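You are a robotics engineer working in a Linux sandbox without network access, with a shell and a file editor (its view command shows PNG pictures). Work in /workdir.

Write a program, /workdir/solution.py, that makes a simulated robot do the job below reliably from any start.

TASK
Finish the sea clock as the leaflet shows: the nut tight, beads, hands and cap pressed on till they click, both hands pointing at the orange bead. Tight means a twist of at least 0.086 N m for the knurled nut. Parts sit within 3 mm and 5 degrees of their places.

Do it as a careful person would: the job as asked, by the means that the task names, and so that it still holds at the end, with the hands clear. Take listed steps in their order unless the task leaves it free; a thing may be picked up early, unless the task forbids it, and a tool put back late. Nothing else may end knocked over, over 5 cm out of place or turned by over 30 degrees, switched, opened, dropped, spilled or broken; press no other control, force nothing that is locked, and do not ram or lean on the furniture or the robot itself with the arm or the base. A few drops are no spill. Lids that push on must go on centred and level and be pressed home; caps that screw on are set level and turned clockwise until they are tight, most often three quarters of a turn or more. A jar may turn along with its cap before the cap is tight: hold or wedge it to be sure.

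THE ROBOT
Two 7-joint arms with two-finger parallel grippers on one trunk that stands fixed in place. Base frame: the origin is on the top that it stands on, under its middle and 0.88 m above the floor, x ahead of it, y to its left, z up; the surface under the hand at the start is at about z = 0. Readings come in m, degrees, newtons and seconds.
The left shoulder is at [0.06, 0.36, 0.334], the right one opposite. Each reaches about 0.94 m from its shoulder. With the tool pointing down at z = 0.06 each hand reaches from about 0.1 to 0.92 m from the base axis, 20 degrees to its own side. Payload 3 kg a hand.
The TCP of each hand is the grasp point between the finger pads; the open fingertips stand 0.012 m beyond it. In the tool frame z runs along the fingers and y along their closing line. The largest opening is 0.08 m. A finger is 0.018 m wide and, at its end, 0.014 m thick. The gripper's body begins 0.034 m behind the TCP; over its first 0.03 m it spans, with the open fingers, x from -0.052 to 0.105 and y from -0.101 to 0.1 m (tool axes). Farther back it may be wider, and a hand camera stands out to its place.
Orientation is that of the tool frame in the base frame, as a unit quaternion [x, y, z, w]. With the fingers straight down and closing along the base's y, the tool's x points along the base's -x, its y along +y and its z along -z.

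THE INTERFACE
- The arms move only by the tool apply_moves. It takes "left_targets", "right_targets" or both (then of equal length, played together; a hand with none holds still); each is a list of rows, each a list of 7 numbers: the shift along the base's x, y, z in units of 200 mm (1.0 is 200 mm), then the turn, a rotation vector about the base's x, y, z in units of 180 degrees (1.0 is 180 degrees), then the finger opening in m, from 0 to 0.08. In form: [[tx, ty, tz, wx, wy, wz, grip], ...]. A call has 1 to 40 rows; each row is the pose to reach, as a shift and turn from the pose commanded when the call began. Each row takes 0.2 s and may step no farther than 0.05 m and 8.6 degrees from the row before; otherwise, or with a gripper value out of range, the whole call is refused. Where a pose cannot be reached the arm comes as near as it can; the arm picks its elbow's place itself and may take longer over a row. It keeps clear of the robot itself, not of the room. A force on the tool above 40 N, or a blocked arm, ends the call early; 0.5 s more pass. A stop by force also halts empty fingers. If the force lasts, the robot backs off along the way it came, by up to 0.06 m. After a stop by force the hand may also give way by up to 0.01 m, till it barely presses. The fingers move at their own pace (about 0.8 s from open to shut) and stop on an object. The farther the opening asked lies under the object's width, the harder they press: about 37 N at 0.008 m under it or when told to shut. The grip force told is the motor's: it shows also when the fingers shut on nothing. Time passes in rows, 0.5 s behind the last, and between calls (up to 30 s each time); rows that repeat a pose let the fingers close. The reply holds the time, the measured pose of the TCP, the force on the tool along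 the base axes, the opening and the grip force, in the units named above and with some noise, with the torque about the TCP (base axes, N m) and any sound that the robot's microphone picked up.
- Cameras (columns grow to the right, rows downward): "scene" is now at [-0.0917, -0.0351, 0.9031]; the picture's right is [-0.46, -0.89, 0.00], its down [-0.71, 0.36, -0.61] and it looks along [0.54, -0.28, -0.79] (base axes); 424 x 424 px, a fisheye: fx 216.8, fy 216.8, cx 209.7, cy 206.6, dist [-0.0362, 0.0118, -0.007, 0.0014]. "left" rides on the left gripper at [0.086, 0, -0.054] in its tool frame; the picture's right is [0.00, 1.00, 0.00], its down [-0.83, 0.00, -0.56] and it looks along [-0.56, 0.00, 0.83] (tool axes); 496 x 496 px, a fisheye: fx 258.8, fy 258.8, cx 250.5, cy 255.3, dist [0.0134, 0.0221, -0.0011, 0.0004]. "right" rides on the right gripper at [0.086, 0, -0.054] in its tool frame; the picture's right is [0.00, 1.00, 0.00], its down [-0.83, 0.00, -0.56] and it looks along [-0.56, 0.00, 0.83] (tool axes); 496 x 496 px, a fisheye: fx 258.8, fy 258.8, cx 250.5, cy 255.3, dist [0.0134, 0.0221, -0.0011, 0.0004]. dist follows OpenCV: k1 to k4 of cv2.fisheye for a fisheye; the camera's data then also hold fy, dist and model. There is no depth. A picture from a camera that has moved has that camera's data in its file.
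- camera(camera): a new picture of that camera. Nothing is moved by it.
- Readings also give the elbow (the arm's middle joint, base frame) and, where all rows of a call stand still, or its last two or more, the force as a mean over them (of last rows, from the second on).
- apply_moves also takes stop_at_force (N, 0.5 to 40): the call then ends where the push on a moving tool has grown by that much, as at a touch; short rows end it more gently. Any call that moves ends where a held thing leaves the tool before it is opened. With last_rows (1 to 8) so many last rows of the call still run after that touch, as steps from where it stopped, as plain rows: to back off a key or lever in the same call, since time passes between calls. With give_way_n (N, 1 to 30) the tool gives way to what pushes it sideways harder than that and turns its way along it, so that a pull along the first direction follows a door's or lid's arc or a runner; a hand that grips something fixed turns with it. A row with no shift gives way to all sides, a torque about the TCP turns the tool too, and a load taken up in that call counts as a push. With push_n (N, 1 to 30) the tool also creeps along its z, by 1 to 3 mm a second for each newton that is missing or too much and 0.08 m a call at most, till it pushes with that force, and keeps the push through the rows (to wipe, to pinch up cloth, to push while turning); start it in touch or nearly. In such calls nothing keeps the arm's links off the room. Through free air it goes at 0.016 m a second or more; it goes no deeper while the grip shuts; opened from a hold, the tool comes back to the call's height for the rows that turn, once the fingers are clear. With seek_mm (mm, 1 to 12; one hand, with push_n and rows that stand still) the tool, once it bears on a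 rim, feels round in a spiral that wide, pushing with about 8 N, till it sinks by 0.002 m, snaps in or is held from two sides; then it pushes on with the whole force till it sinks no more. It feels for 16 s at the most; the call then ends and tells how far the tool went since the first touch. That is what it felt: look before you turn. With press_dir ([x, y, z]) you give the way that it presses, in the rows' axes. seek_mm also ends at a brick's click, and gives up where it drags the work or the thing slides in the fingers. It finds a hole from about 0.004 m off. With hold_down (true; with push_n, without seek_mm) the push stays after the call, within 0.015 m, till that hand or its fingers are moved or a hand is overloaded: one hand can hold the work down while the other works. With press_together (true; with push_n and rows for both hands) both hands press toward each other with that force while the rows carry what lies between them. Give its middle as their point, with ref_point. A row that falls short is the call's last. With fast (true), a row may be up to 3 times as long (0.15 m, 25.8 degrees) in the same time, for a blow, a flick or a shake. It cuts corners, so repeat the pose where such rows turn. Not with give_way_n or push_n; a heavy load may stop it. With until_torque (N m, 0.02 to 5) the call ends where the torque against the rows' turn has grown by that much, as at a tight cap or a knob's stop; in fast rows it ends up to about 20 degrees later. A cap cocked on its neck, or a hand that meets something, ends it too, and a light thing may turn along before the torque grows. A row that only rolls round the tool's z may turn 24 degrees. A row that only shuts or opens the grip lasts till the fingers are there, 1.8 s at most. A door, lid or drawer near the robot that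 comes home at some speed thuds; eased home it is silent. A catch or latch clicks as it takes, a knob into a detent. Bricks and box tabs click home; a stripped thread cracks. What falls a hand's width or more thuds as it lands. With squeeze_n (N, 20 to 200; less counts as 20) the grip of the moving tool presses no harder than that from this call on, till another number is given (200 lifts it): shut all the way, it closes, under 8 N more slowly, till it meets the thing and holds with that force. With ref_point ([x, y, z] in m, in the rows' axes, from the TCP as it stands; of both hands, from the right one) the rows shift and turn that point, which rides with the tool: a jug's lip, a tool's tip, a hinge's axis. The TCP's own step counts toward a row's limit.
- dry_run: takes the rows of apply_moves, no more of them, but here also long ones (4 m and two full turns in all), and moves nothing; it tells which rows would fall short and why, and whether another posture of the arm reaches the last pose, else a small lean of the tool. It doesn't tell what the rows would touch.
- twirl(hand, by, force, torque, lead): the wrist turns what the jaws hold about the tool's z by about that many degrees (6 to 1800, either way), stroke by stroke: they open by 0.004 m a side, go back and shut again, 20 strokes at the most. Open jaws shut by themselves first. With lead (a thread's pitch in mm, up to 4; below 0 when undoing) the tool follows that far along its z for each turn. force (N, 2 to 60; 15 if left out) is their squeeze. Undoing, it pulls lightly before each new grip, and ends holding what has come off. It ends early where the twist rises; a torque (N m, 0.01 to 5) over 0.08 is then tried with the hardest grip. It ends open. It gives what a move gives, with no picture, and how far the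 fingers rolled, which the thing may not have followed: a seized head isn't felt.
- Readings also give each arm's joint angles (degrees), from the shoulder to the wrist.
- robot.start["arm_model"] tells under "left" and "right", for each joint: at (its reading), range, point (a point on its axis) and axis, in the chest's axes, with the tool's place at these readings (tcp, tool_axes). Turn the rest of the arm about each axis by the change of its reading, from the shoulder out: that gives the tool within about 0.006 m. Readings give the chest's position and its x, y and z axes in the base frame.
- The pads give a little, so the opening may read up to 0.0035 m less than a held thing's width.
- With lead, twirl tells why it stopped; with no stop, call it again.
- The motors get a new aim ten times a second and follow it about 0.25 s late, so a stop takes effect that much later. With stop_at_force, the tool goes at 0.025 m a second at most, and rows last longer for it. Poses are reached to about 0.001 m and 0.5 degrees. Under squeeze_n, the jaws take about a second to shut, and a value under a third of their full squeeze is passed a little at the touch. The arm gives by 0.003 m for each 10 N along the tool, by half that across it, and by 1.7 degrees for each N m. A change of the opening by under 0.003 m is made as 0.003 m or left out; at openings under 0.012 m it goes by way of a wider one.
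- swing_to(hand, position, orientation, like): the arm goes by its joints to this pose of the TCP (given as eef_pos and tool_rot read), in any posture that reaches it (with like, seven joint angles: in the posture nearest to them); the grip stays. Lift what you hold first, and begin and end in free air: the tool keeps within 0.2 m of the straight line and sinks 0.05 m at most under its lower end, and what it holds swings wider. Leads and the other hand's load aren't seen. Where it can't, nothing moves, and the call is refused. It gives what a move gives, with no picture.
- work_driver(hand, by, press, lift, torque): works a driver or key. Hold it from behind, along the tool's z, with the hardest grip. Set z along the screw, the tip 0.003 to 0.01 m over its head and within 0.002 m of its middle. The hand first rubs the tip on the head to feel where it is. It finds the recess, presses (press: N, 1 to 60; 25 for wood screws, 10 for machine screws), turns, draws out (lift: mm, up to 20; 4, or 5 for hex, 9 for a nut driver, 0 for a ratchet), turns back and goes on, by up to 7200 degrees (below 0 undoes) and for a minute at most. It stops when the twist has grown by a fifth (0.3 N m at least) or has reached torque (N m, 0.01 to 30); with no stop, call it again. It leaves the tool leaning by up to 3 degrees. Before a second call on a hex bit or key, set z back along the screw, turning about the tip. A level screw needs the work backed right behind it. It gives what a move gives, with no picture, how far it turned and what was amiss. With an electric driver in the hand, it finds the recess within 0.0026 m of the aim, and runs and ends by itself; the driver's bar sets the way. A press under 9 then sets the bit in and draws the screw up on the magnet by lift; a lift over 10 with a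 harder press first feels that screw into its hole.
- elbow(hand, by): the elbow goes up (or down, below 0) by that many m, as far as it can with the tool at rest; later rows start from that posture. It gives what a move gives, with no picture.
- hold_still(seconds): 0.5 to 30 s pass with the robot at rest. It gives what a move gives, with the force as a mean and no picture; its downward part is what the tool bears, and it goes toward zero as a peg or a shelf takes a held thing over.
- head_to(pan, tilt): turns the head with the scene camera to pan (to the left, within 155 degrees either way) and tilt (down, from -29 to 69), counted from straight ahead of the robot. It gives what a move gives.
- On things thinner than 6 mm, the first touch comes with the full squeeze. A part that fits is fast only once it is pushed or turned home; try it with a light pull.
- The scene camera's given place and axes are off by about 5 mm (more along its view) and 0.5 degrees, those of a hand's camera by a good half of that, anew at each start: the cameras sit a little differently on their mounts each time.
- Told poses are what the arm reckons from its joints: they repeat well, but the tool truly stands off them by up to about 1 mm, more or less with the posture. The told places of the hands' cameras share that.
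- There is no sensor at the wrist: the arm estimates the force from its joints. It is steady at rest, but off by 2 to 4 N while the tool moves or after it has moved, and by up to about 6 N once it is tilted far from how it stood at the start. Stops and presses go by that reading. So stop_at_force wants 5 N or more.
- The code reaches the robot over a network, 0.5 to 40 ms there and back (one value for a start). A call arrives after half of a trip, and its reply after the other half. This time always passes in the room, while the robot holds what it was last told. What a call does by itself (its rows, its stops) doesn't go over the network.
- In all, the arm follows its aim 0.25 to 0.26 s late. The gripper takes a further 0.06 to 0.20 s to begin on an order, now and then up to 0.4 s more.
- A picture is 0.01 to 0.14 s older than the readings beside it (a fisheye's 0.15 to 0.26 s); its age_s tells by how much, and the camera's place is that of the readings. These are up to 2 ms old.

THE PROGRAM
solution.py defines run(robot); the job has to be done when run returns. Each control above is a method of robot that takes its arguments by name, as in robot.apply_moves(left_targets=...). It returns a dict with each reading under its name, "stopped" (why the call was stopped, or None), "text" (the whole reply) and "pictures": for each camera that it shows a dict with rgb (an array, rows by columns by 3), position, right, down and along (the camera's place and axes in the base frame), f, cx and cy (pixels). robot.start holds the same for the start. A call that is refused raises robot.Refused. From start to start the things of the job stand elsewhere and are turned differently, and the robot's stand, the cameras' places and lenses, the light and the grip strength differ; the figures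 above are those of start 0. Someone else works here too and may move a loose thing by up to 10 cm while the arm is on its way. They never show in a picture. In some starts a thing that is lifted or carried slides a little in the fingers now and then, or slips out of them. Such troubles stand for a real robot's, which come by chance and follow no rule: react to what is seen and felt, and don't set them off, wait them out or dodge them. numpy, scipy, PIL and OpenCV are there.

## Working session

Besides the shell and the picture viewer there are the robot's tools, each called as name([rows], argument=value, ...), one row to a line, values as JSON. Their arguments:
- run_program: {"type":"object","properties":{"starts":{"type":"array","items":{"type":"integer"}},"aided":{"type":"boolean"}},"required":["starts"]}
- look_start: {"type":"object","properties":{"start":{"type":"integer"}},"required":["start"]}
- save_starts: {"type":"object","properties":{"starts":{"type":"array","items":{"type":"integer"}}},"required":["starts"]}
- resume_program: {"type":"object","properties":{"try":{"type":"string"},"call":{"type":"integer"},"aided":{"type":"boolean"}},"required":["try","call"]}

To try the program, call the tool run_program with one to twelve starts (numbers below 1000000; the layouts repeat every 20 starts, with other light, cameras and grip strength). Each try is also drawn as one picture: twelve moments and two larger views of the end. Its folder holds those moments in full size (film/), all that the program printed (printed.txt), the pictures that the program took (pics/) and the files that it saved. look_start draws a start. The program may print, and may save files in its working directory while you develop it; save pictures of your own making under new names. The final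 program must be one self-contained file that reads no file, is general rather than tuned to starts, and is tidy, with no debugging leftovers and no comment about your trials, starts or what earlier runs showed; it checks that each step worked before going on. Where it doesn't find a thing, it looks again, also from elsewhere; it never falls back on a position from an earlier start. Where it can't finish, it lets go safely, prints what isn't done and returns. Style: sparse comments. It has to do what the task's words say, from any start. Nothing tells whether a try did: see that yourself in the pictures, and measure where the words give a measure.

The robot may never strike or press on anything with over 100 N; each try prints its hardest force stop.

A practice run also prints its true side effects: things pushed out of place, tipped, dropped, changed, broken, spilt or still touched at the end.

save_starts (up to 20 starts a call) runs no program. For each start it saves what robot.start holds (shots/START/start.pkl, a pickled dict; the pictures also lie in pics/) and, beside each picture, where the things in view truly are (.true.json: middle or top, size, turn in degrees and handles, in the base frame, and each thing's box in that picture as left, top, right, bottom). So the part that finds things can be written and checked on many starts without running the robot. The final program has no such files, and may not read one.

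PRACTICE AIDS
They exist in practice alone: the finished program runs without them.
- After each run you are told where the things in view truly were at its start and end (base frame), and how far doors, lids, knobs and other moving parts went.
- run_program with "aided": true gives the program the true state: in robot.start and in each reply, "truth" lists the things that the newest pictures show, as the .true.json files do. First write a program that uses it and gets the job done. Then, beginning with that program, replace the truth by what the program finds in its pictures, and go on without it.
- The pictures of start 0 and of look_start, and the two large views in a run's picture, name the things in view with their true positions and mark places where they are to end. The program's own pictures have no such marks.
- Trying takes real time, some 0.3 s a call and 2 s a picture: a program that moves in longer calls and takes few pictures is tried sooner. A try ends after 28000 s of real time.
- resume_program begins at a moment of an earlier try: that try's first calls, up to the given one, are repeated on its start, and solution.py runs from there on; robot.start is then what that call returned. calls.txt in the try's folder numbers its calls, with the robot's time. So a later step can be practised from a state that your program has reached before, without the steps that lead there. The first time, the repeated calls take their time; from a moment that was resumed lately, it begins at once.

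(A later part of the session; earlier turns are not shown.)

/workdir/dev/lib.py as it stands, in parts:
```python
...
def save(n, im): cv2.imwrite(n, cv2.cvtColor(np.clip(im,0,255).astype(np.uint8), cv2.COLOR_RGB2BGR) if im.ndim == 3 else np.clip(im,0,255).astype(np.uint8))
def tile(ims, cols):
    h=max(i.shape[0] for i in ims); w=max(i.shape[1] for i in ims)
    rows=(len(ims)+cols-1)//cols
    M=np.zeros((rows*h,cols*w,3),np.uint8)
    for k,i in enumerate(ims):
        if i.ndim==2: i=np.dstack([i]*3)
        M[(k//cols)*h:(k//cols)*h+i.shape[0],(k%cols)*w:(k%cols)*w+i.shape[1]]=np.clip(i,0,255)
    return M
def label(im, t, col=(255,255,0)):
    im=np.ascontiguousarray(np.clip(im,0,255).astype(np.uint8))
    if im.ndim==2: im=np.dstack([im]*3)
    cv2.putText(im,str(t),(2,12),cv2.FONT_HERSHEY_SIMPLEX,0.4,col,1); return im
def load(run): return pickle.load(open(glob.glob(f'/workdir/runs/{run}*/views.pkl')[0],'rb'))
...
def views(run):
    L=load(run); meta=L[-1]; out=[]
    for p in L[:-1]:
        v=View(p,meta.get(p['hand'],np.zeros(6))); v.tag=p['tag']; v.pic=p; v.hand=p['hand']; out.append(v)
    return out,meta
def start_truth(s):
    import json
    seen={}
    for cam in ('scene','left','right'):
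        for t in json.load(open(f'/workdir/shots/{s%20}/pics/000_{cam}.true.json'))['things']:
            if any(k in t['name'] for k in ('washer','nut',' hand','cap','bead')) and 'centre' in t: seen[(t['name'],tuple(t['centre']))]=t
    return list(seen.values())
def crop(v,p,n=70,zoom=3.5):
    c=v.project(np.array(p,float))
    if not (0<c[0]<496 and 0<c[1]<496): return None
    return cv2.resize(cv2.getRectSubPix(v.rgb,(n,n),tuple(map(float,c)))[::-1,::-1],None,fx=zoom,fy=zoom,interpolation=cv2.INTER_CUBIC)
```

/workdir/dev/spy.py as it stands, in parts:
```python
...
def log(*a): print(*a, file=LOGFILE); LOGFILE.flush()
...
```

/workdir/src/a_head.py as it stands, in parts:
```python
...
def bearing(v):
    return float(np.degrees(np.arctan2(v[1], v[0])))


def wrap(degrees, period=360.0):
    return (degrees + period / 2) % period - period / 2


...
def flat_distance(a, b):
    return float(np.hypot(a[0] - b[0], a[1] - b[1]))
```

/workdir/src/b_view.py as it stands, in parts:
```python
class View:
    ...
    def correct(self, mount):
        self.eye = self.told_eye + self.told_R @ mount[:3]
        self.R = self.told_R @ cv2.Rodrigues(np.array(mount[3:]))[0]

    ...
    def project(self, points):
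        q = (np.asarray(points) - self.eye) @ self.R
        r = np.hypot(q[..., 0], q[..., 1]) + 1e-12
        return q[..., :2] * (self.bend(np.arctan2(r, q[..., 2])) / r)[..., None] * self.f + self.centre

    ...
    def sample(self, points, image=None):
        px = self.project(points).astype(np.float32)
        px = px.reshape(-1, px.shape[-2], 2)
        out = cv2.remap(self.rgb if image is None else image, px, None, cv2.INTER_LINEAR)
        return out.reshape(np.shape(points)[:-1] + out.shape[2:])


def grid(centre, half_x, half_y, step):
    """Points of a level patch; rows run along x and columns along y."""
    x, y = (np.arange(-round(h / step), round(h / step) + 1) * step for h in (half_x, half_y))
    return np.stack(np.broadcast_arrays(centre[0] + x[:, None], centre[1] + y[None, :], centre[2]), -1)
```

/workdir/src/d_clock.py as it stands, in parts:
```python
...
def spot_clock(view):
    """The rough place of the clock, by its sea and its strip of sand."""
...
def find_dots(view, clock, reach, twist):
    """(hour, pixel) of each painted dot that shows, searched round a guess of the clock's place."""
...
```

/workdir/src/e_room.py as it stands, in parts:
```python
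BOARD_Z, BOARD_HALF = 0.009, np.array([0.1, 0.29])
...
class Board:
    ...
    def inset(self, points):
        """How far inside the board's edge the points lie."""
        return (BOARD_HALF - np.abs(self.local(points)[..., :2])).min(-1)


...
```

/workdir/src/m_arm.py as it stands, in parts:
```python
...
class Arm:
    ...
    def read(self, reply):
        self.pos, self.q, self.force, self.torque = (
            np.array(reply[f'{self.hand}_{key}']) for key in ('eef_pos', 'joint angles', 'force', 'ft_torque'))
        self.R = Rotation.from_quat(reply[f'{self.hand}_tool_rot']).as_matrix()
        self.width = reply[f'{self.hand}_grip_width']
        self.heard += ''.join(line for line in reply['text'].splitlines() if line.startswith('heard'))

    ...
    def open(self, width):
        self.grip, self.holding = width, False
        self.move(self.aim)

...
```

View /tmp/m.png

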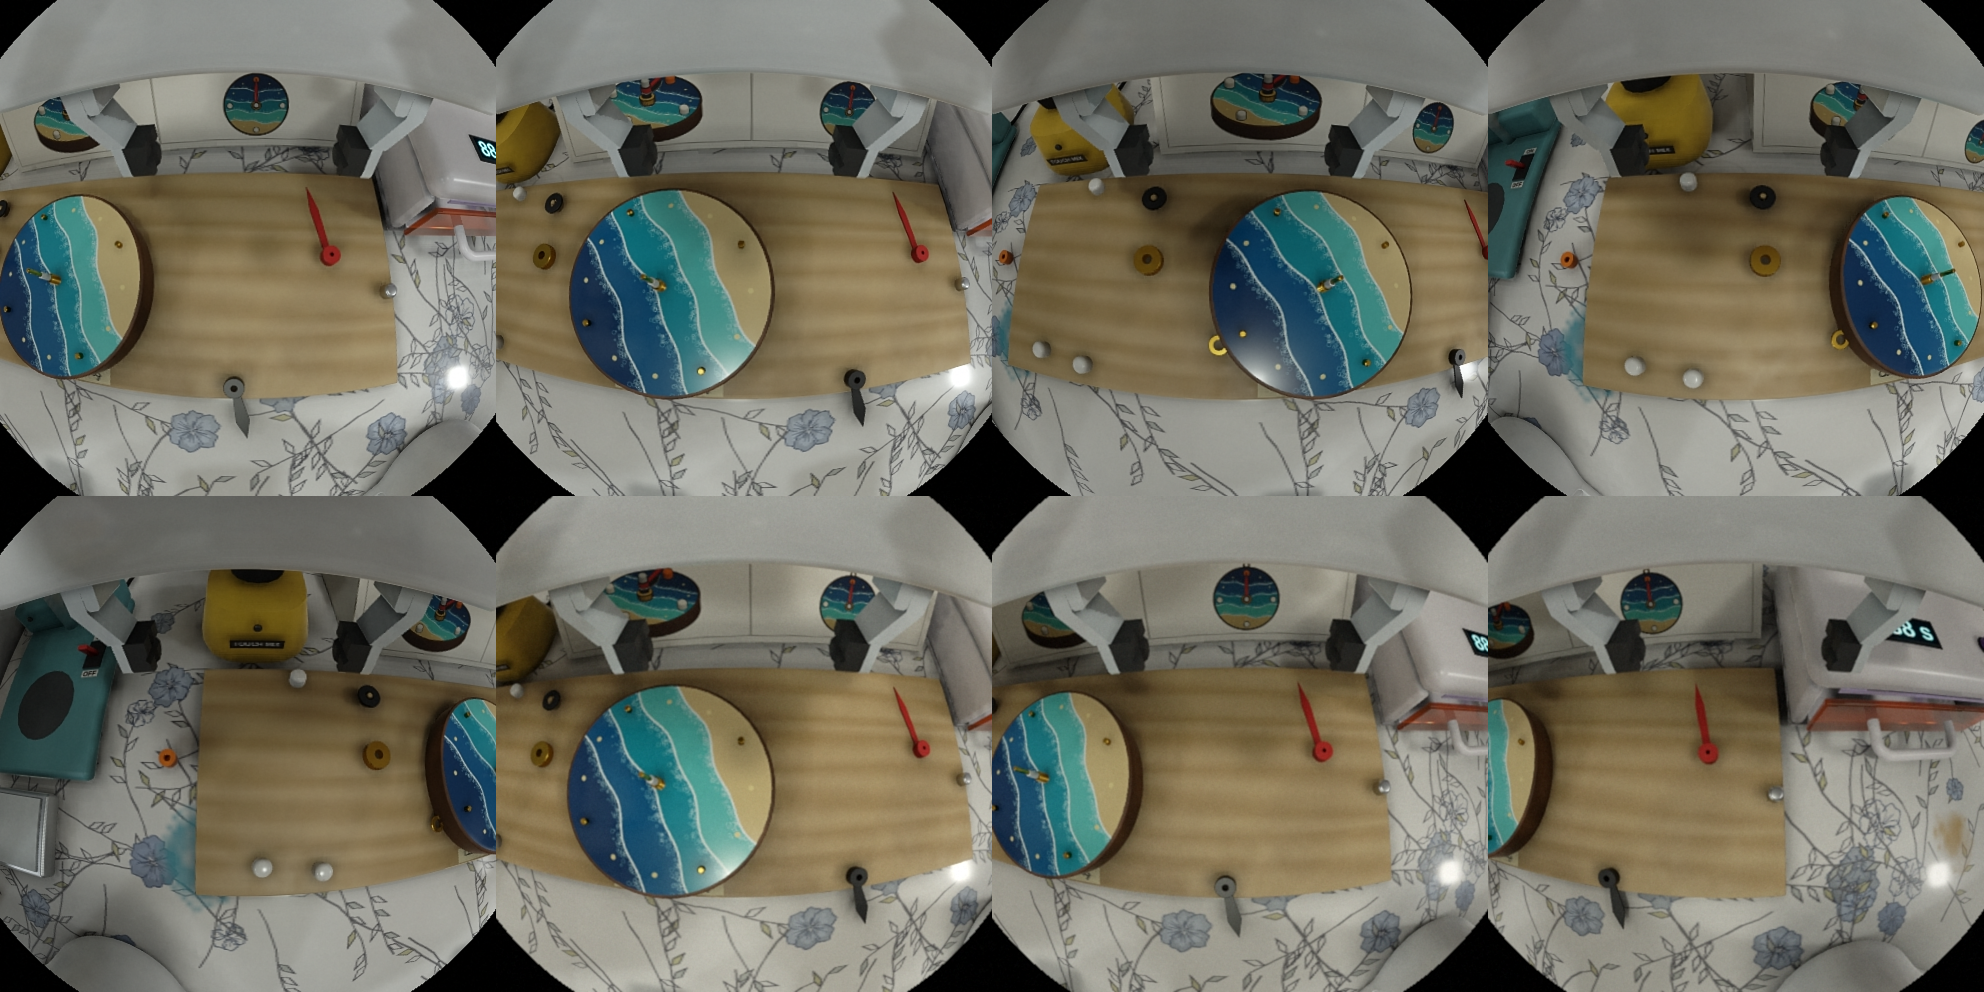

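```bash
cd /workdir && cat > /tmp/a.py <<'E'
exec(open('/workdir/dev/lib.py').read())
ims=[]
for run,s in (('021',8),('022_start0',0),('022_start1',1),('022_start4',4),('022_start6',6),('022_start11',11)):
    V,meta=views(run)
    for i,v in enumerate(V):
        if v.tag in('calib','row','survey'): continue
        name=v.tag.rsplit(' ',1)[0]
        if 'hand' in name or 'washer' in name: continue
        ts=[t for t in start_truth(s) if t['name']==name]
        t=min(ts,key=lambda t:flat_distance(t['centre'],v.eye))
        c=crop(v,t['centre'],56,4)
        if c is not None: ims.append(label(c*1.3,f"{s} {name[:3]} {v.tag.split()[-1]} t{t['tilt']}",(0,0,255)))
save('/tmp/m.png',tile(ims,8))
E
python3 /tmp/a.py
```

```text
(no output)
```

View /tmp/m.png

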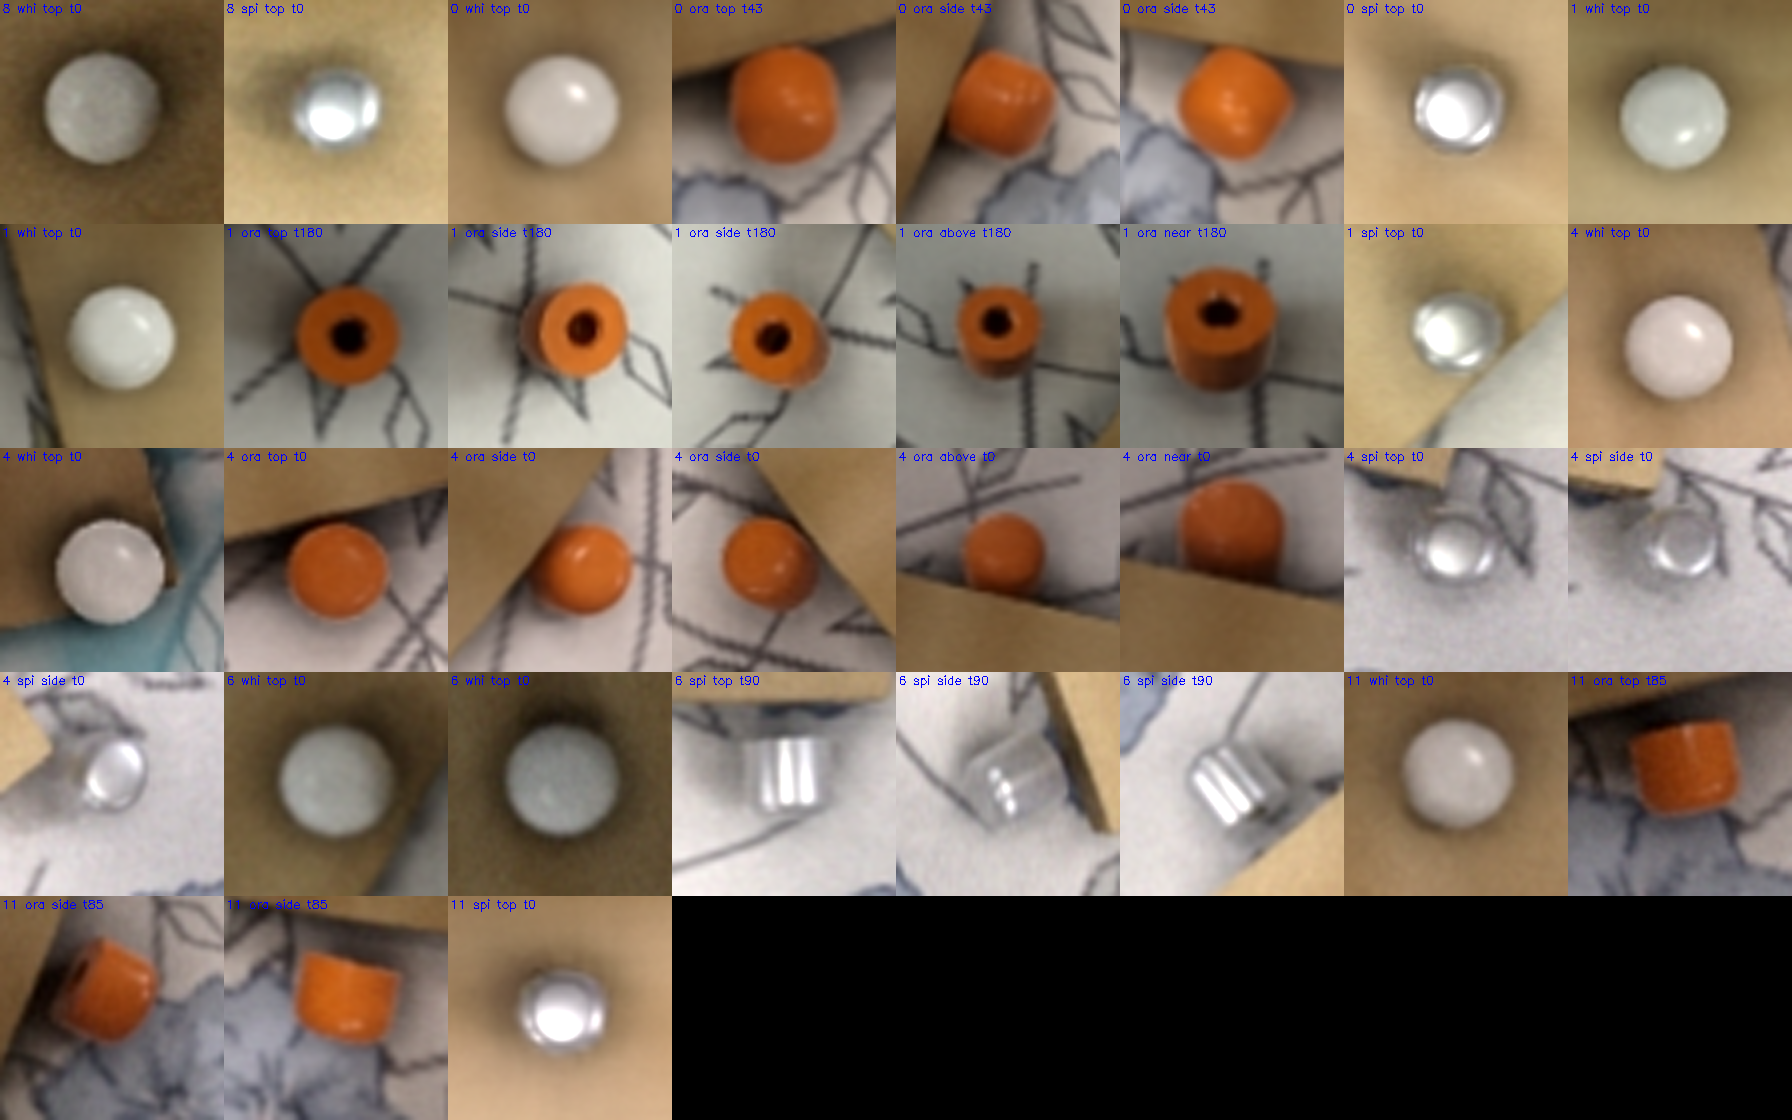

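```bash
cd /workdir && cat > /tmp/a.py <<'E'
exec(open('/workdir/dev/lib.py').read())
ims=[]
for run,p in (('021',(0.25,0.315,0.007)),('022_start4',(0.177,-0.304,0.006)),('022_start6',(0.173,-0.284,0.006)),('022_start10',(0.171,0.57,0.007))):
    V,meta=views(run)
    row=[]
    for i,v in enumerate(V):
        if v.tag in('survey',): continue
        d=np.array(p)-v.eye; ang=np.degrees(np.arccos(-d[2]/np.linalg.norm(d)))
        if ang>60: continue
        c=crop(v,p,56,4)
        if c is not None: row.append((ang,label(c*1.3,f"{i} {v.tag[-5:]} {ang:.0f} {np.linalg.norm(d)*1000:.0f}",(0,0,255))))
    row=[r[1] for r in sorted(row,key=lambda r:r[0])][:8]
    ims+=row+[np.zeros((224,224,3))]*(8-len(row))
save('/tmp/m.png',tile(ims,8))
E
python3 /tmp/a.py
```

```text
(no output)
```

View /tmp/m.png

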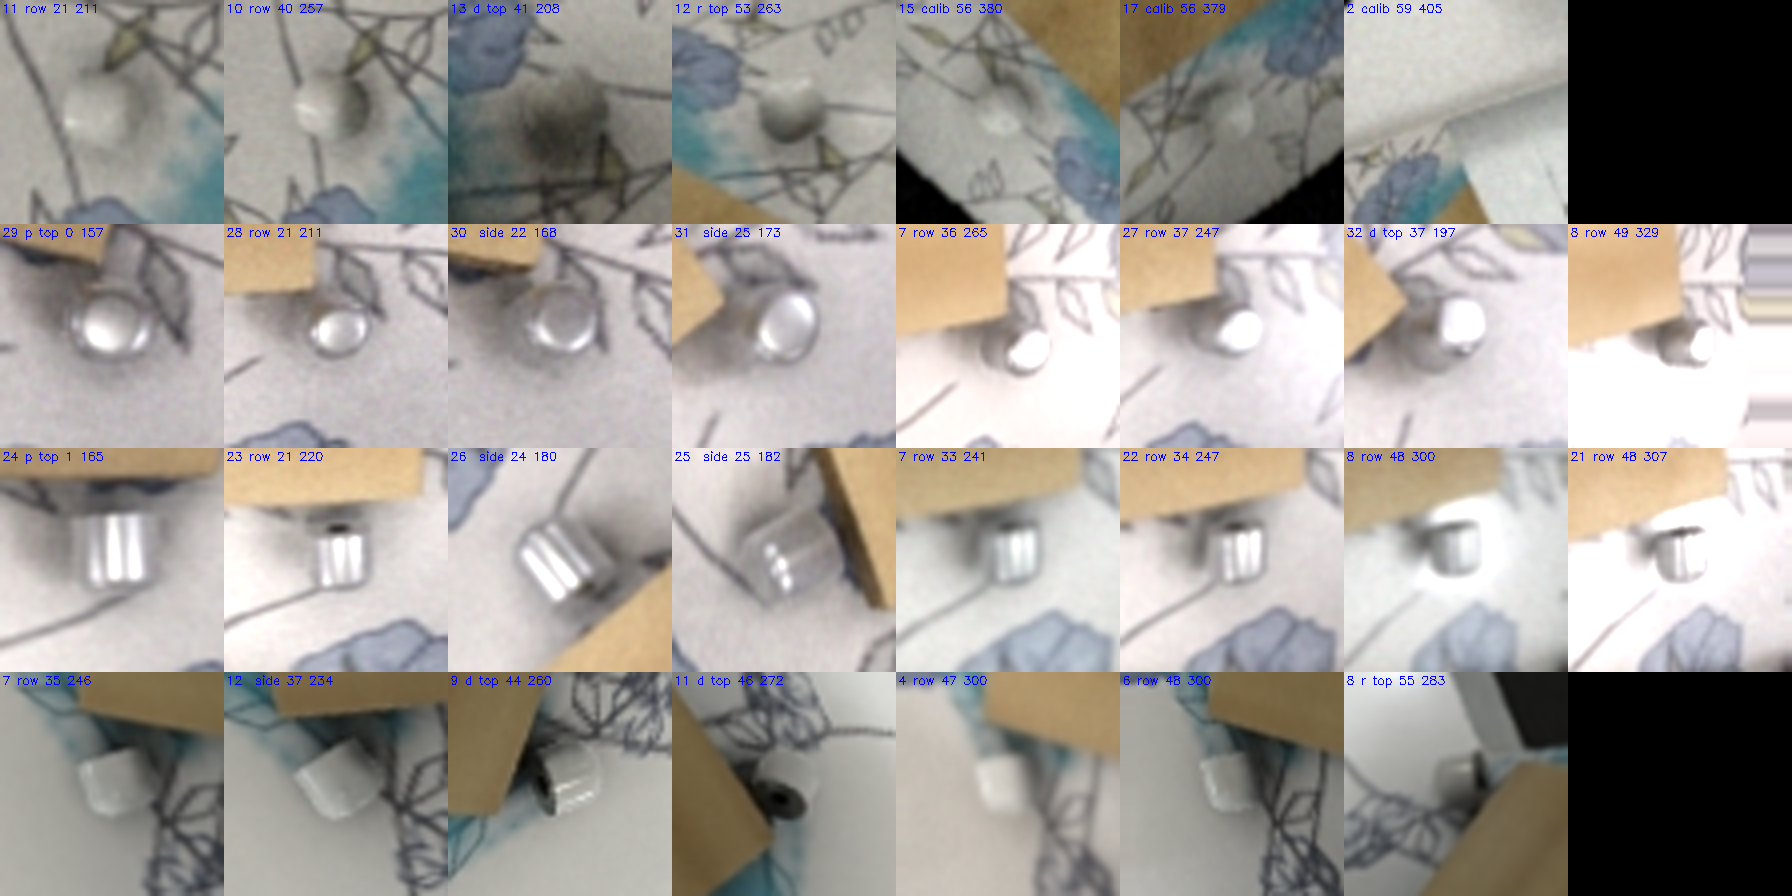

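```bash
cd /workdir && cat > /tmp/a.py <<'E'
exec(open('/workdir/dev/lib.py').read())
ims=[]
def free_mask():
    m=np.zeros((496,496),np.uint8); cv2.circle(m,(250,255),275,1,-1); m[320:]=0; m[:3]=0; m[:,:3]=0; m[:,-3:]=0
    return m.astype(np.float32)
for run,s in (('021',8),('022_start6',6),('022_start1',1),('022_start11',11)):
    V,meta=views(run)
    board=Board(*meta['board'])
    step=0.001
    P=grid([0,0,0],0.17,0.37,step)@board.axes.T+board.centre
    ins=board.inset(P); P[...,2]=np.where(ins>0,BOARD_Z,0)
    Ls,Ws=[],[]
    for v in V:
        if v.tag not in ('row',): continue
        d=P-v.eye; cos=-d[...,2]/np.linalg.norm(d,axis=-1)
        hit=v.eye+d*((BOARD_Z-v.eye[2])/d[...,2])[...,None]
        hidden=(ins<0.002)&(np.maximum(board.inset(hit),ins)>-0.002)
        w=(v.sample(P,free_mask())>0.99)&(cos>0.55)&~hidden
        L=np.log(cv2.GaussianBlur(v.sample(P).mean(-1),(0,0),1.0)+8)
        Ls.append(L);Ws.append(w)
    tot=np.zeros(P.shape[:2]);cnt=tot.copy()
    k=cv2.getStructuringElement(cv2.MORPH_CROSS,(3,3))
    for a in range(len(Ls)):
        for b in range(a):
            w=(Ws[a]&Ws[b]).astype(np.float32)
            if w.sum()<100: continue
            off=cv2.GaussianBlur((Ls[a]-Ls[b])*w,(0,0),6)/(cv2.GaussianBlur(w,(0,0),6)+1e-4)
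            A,B=Ls[a]-off,Ls[b]
            d=np.minimum(np.maximum(A-cv2.dilate(B,k),cv2.erode(B,k)-A),np.maximum(B-cv2.dilate(A,k),cv2.erode(A,k)-B)).clip(0,0.08)
            tot+=d*w;cnt+=w
    m=tot/np.maximum(cnt,1)
    mean=sum(np.exp(L)*w for L,w in zip(Ls,Ws))/np.maximum(sum(Ws),1)
    ims+=[mean[::-1,::-1]*1.2,(m/0.04*255)[::-1,::-1]]
save('/tmp/m.png',tile(ims,2))
E
python3 /tmp/a.py
```

```text
(no output)
```

View /tmp/m.png

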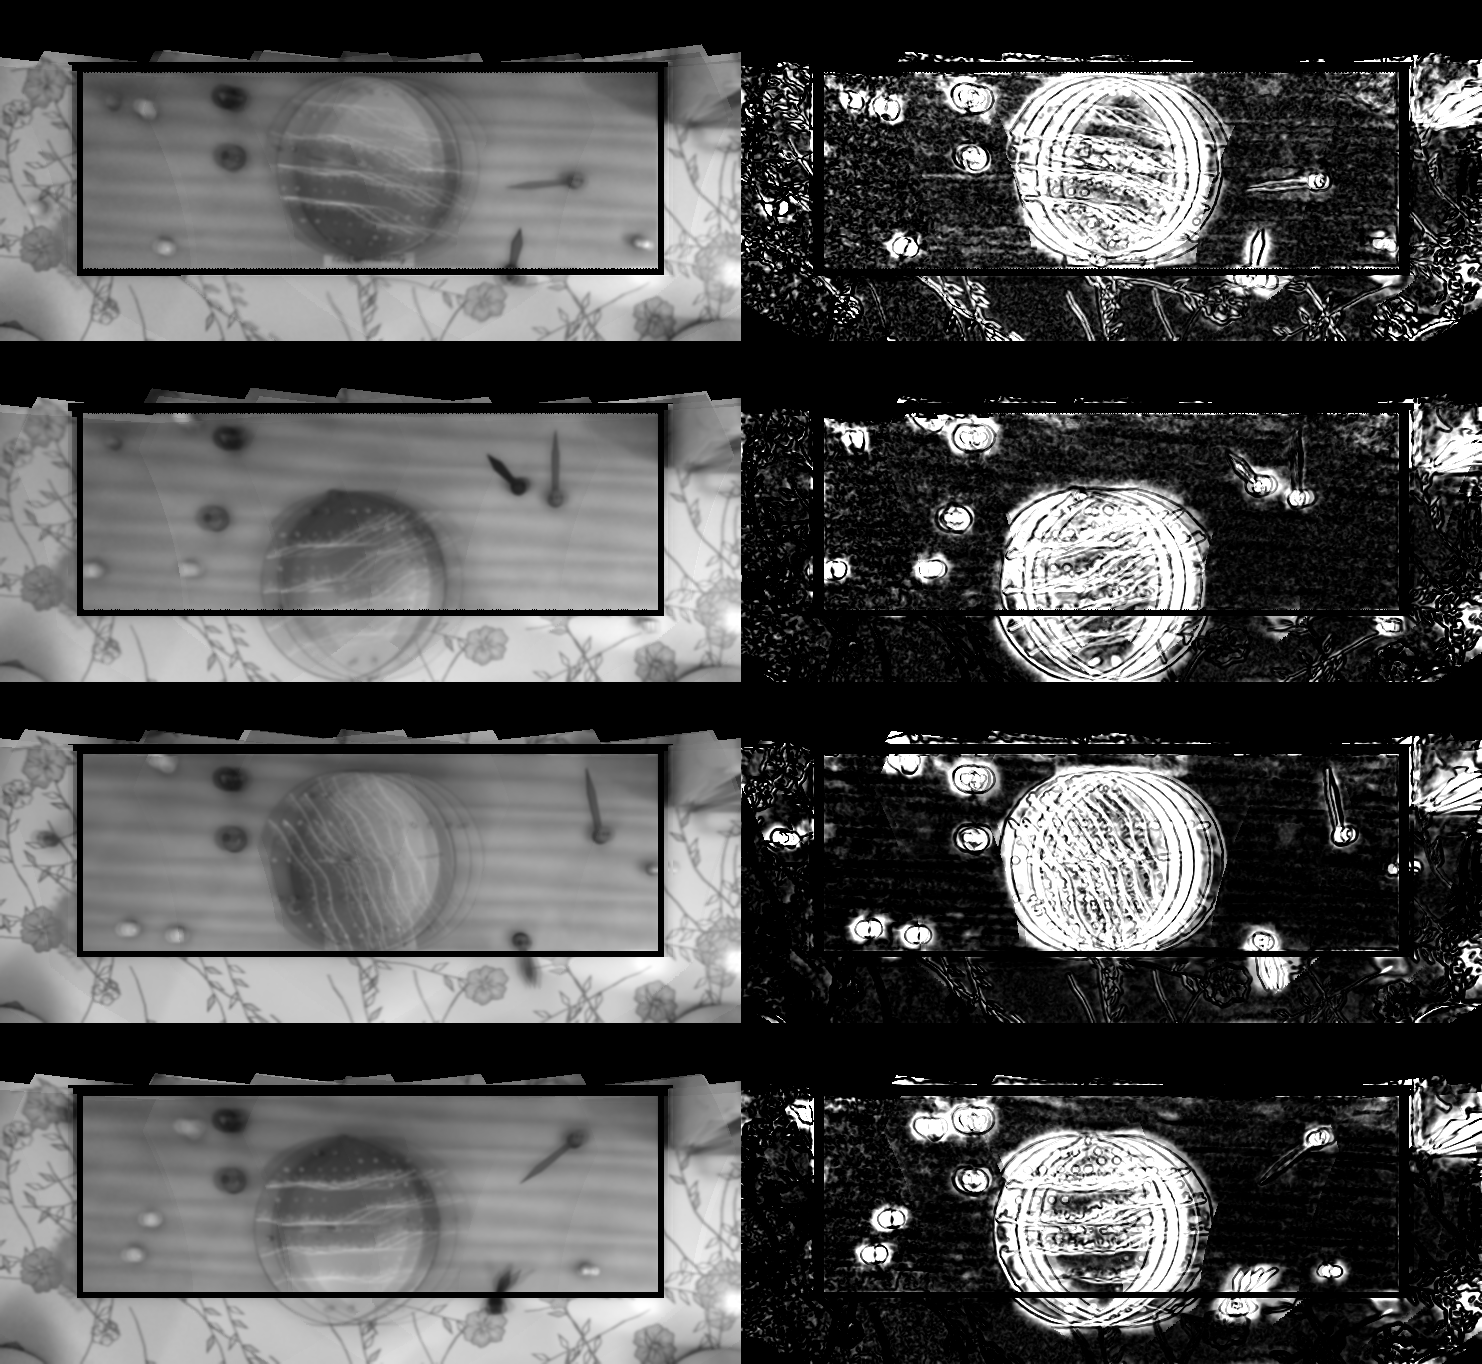

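```bash
cd /workdir && cat > /tmp/a.py <<'E'
exec(open('/workdir/dev/lib.py').read())
V,meta=views('022_start4')
for v in V: v.correct(np.zeros(6))
clock=spot_clock(V[0]); print(clock.centre,clock.noon, meta)
pics=[v for v in V if v.tag=='calib' and v.hand=='right']
ims=[]
for v in pics:
    d=find_dots(v,clock,0.012,12)
    im=np.ascontiguousarray(v.rgb.astype(np.uint8))
    for h,px in d: cv2.circle(im,tuple(np.round(px).astype(int)),6,(255,0,0),1); cv2.putText(im,str(h),tuple(np.round(px).astype(int)+7),0,0.4,(255,0,0))
    ims.append(im)
save('/tmp/m.png',tile(ims,3))
E
python3 /tmp/a.py
```

```text
[ 0.225  -0.0056  0.0353] 50 {'tag': 'meta', 'right': array([-0.0006,  0.017 , -0.0063,  0.0496,  0.011 ,  0.0037]), 'clock_right': (array([ 0.2304, -0.0062,  0.0416]), np.float64(39.537550818910766)), 'board': (array([ 0.2737, -0.0036,  0.    ]), np.float64(-0.19999999999999996)), 'left': array([-0.0012, -0.004 ,  0.0049, -0.0011,  0.0012, -0.001 ]), 'clock_left': (array([ 0.2307, -0.0063,  0.035 ]), np.float64(39.60658545238066))}
```

View /tmp/m.png

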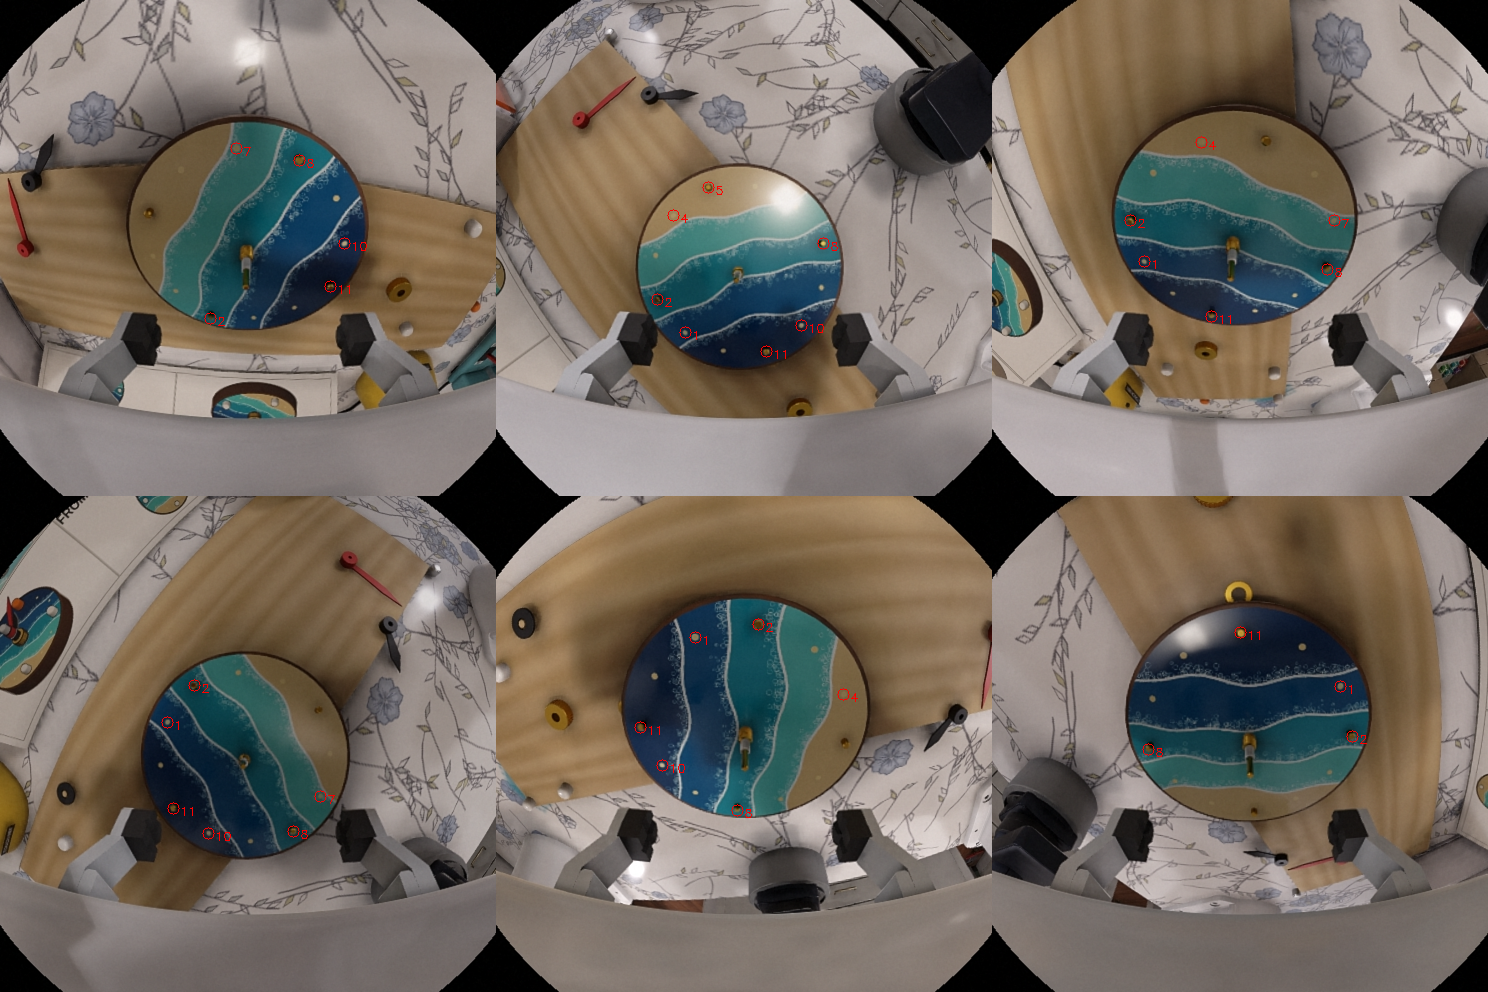

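```bash
cd /workdir && cat > /tmp/a.py <<'E'
exec(open('/workdir/dev/lib.py').read())
import json
def clock_truth(s):
    for cam in ('scene','left','right'):
        for t in json.load(open(f'/workdir/shots/{s%20}/pics/000_{cam}.true.json'))['things']:
            if t['name']=='clock face': return t
def slope(v,c,index):
    near=grid([0,0,0],0.07,0.07,0.002); r=np.linalg.norm(near,axis=-1); m=r<0.07
    rgb=v.sample(near+c); px=v.project(near+c)
    m=m&(px[...,1]<318)
    y=index(rgb)[m]; A=np.c_[near[m][:,:2],np.ones(m.sum())]
    w=np.ones(len(y))
    for k in range(4):
        co=np.linalg.lstsq(A*w[:,None],y*w,rcond=None)[0]; e=np.abs(A@co-y); w=1/np.sqrt(1+(e/(1.5*np.median(e)))**2)
    return bearing(co)
idx={'bg':lambda c:(c[...,2]-c[...,1])/(c[...,2]+c[...,1]+10),'br':lambda c:(c[...,2]-c[...,0])/(c[...,2]+c[...,0]+10),'g':lambda c:-np.log(c[...,1]+10),'bgd':lambda c:(c[...,2]-c[...,1])/(c.max(-1)-c.min(-1)+10)}
for run,s in (('021',8),('022_start0',0),('022_start1',1),('022_start4',4),('022_start6',6),('022_start10',10),('022_start11',11)):
    V,meta=views(run); t=clock_truth(s); noon=t['yaw']+90
    for v in V: v.correct(np.zeros(6))
    ck=spot_clock(V[0])
    print(s,'spot',round(wrap(ck.noon-noon)),np.round((ck.centre-t['centre'])[:2]*1000))
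    for n,f in idx.items():
        print('   ',n,[round(wrap(slope(v,ck.centre,f)-noon)) for v in V if v.tag in('calib','survey')])
E
python3 /tmp/a.py
```

```text
8 spot -6 [-3.  1.]
    bg [-2, -2, -17, 0, -5, 0, -4, 0, 6, -9, 2, -2, 1]
    br [-21, -7, -113, 11, -23, 4, -40, 0, 160, -44, -6, -8, 6]
    g [-1, 9, -44, 15, -5, 16, -4, -15, -8, -23, 17, -19, -2]
    bgd [-1, -2, -4, -1, -3, -2, -5, 0, 2, -2, -3, 0, 0]
0 spot -4 [-2. -4.]
    bg [-2, -3, -20, -2, -8, -2, -5, 0, 33, -6, 4, -2, -2]
    br [-34, -13, -139, 17, -25, -1, -27, -3, 139, -52, 6, -9, -10]
    g [0, 12, -45, 14, -12, 14, -7, -19, 50, -23, 14, -24, -4]
    bgd [-1, -3, -5, -3, -4, -4, -4, -1, 5, -1, -1, 0, -1]
1 spot -8 [ 2. -1.]
    bg [-9, 0, -16, -1, -1, 0, 0, 0, -15, -1, 4, 0, 1]
    br [-41, -1, -43, -15, -7, -1, -7, 0, -103, -13, -9, -6, 4]
    g [-13, 11, -36, 18, 9, 21, 7, -10, -34, -7, 13, -8, 1]
    bgd [-3, 0, -11, -1, -1, 0, -1, 0, -7, -1, 3, -1, 0]
4 spot -19 [-5.  1.]
    bg [-11, 0, -3, -3, -2, -5, -2, -2, -20, -4, -9, -3, -3]
    br [-48, 9, -18, -30, -14, -16, -3, -6, -49, -13, -83, -12, -7]
    g [-28, -9, -20, -14, 9, -24, 3, 9, -34, 12, 10, 8, 26]
    bgd [-6, -1, -6, -2, -2, -3, -1, -3, -6, -3, -1, -2, -1]
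6 spot -8 [ 5. -3.]
    bg [-1, 1, -2, -2, 5, -1, -2, 0, -3, 3, -3, 1, -1]
    br [-8, 2, 1, -26, -2, -13, -2, -9, -14, 13, -36, 1, -9]
    g [-5, -18, 0, -15, 19, -19, 0, 16, -14, 19, -5, 16, 8]
    bgd [-1, 1, 2, 0, 1, 1, -2, -1, -4, 0, -2, 1, 1]
10 spot -3 [-2. -4.]
    bg [-2]
    br [0]
    g [-12]
    bgd [-2]
11 spot -7 [ 0. -4.]
    bg [-1, 1, -4, -1, 2, 0, 2, -1, -1, -1, -3, -1, -2]
    br [-3, -1, -1, -14, -1, -9, 16, -3, -7, 6, -16, 2, -6]
    g [-1, -16, 1, -18, 12, -17, 6, 16, -8, 16, -14, 16, 6]
    bgd [-1, 1, -1, 0, 1, 2, 0, -2, -2, -2, -1, -2, -2]
```

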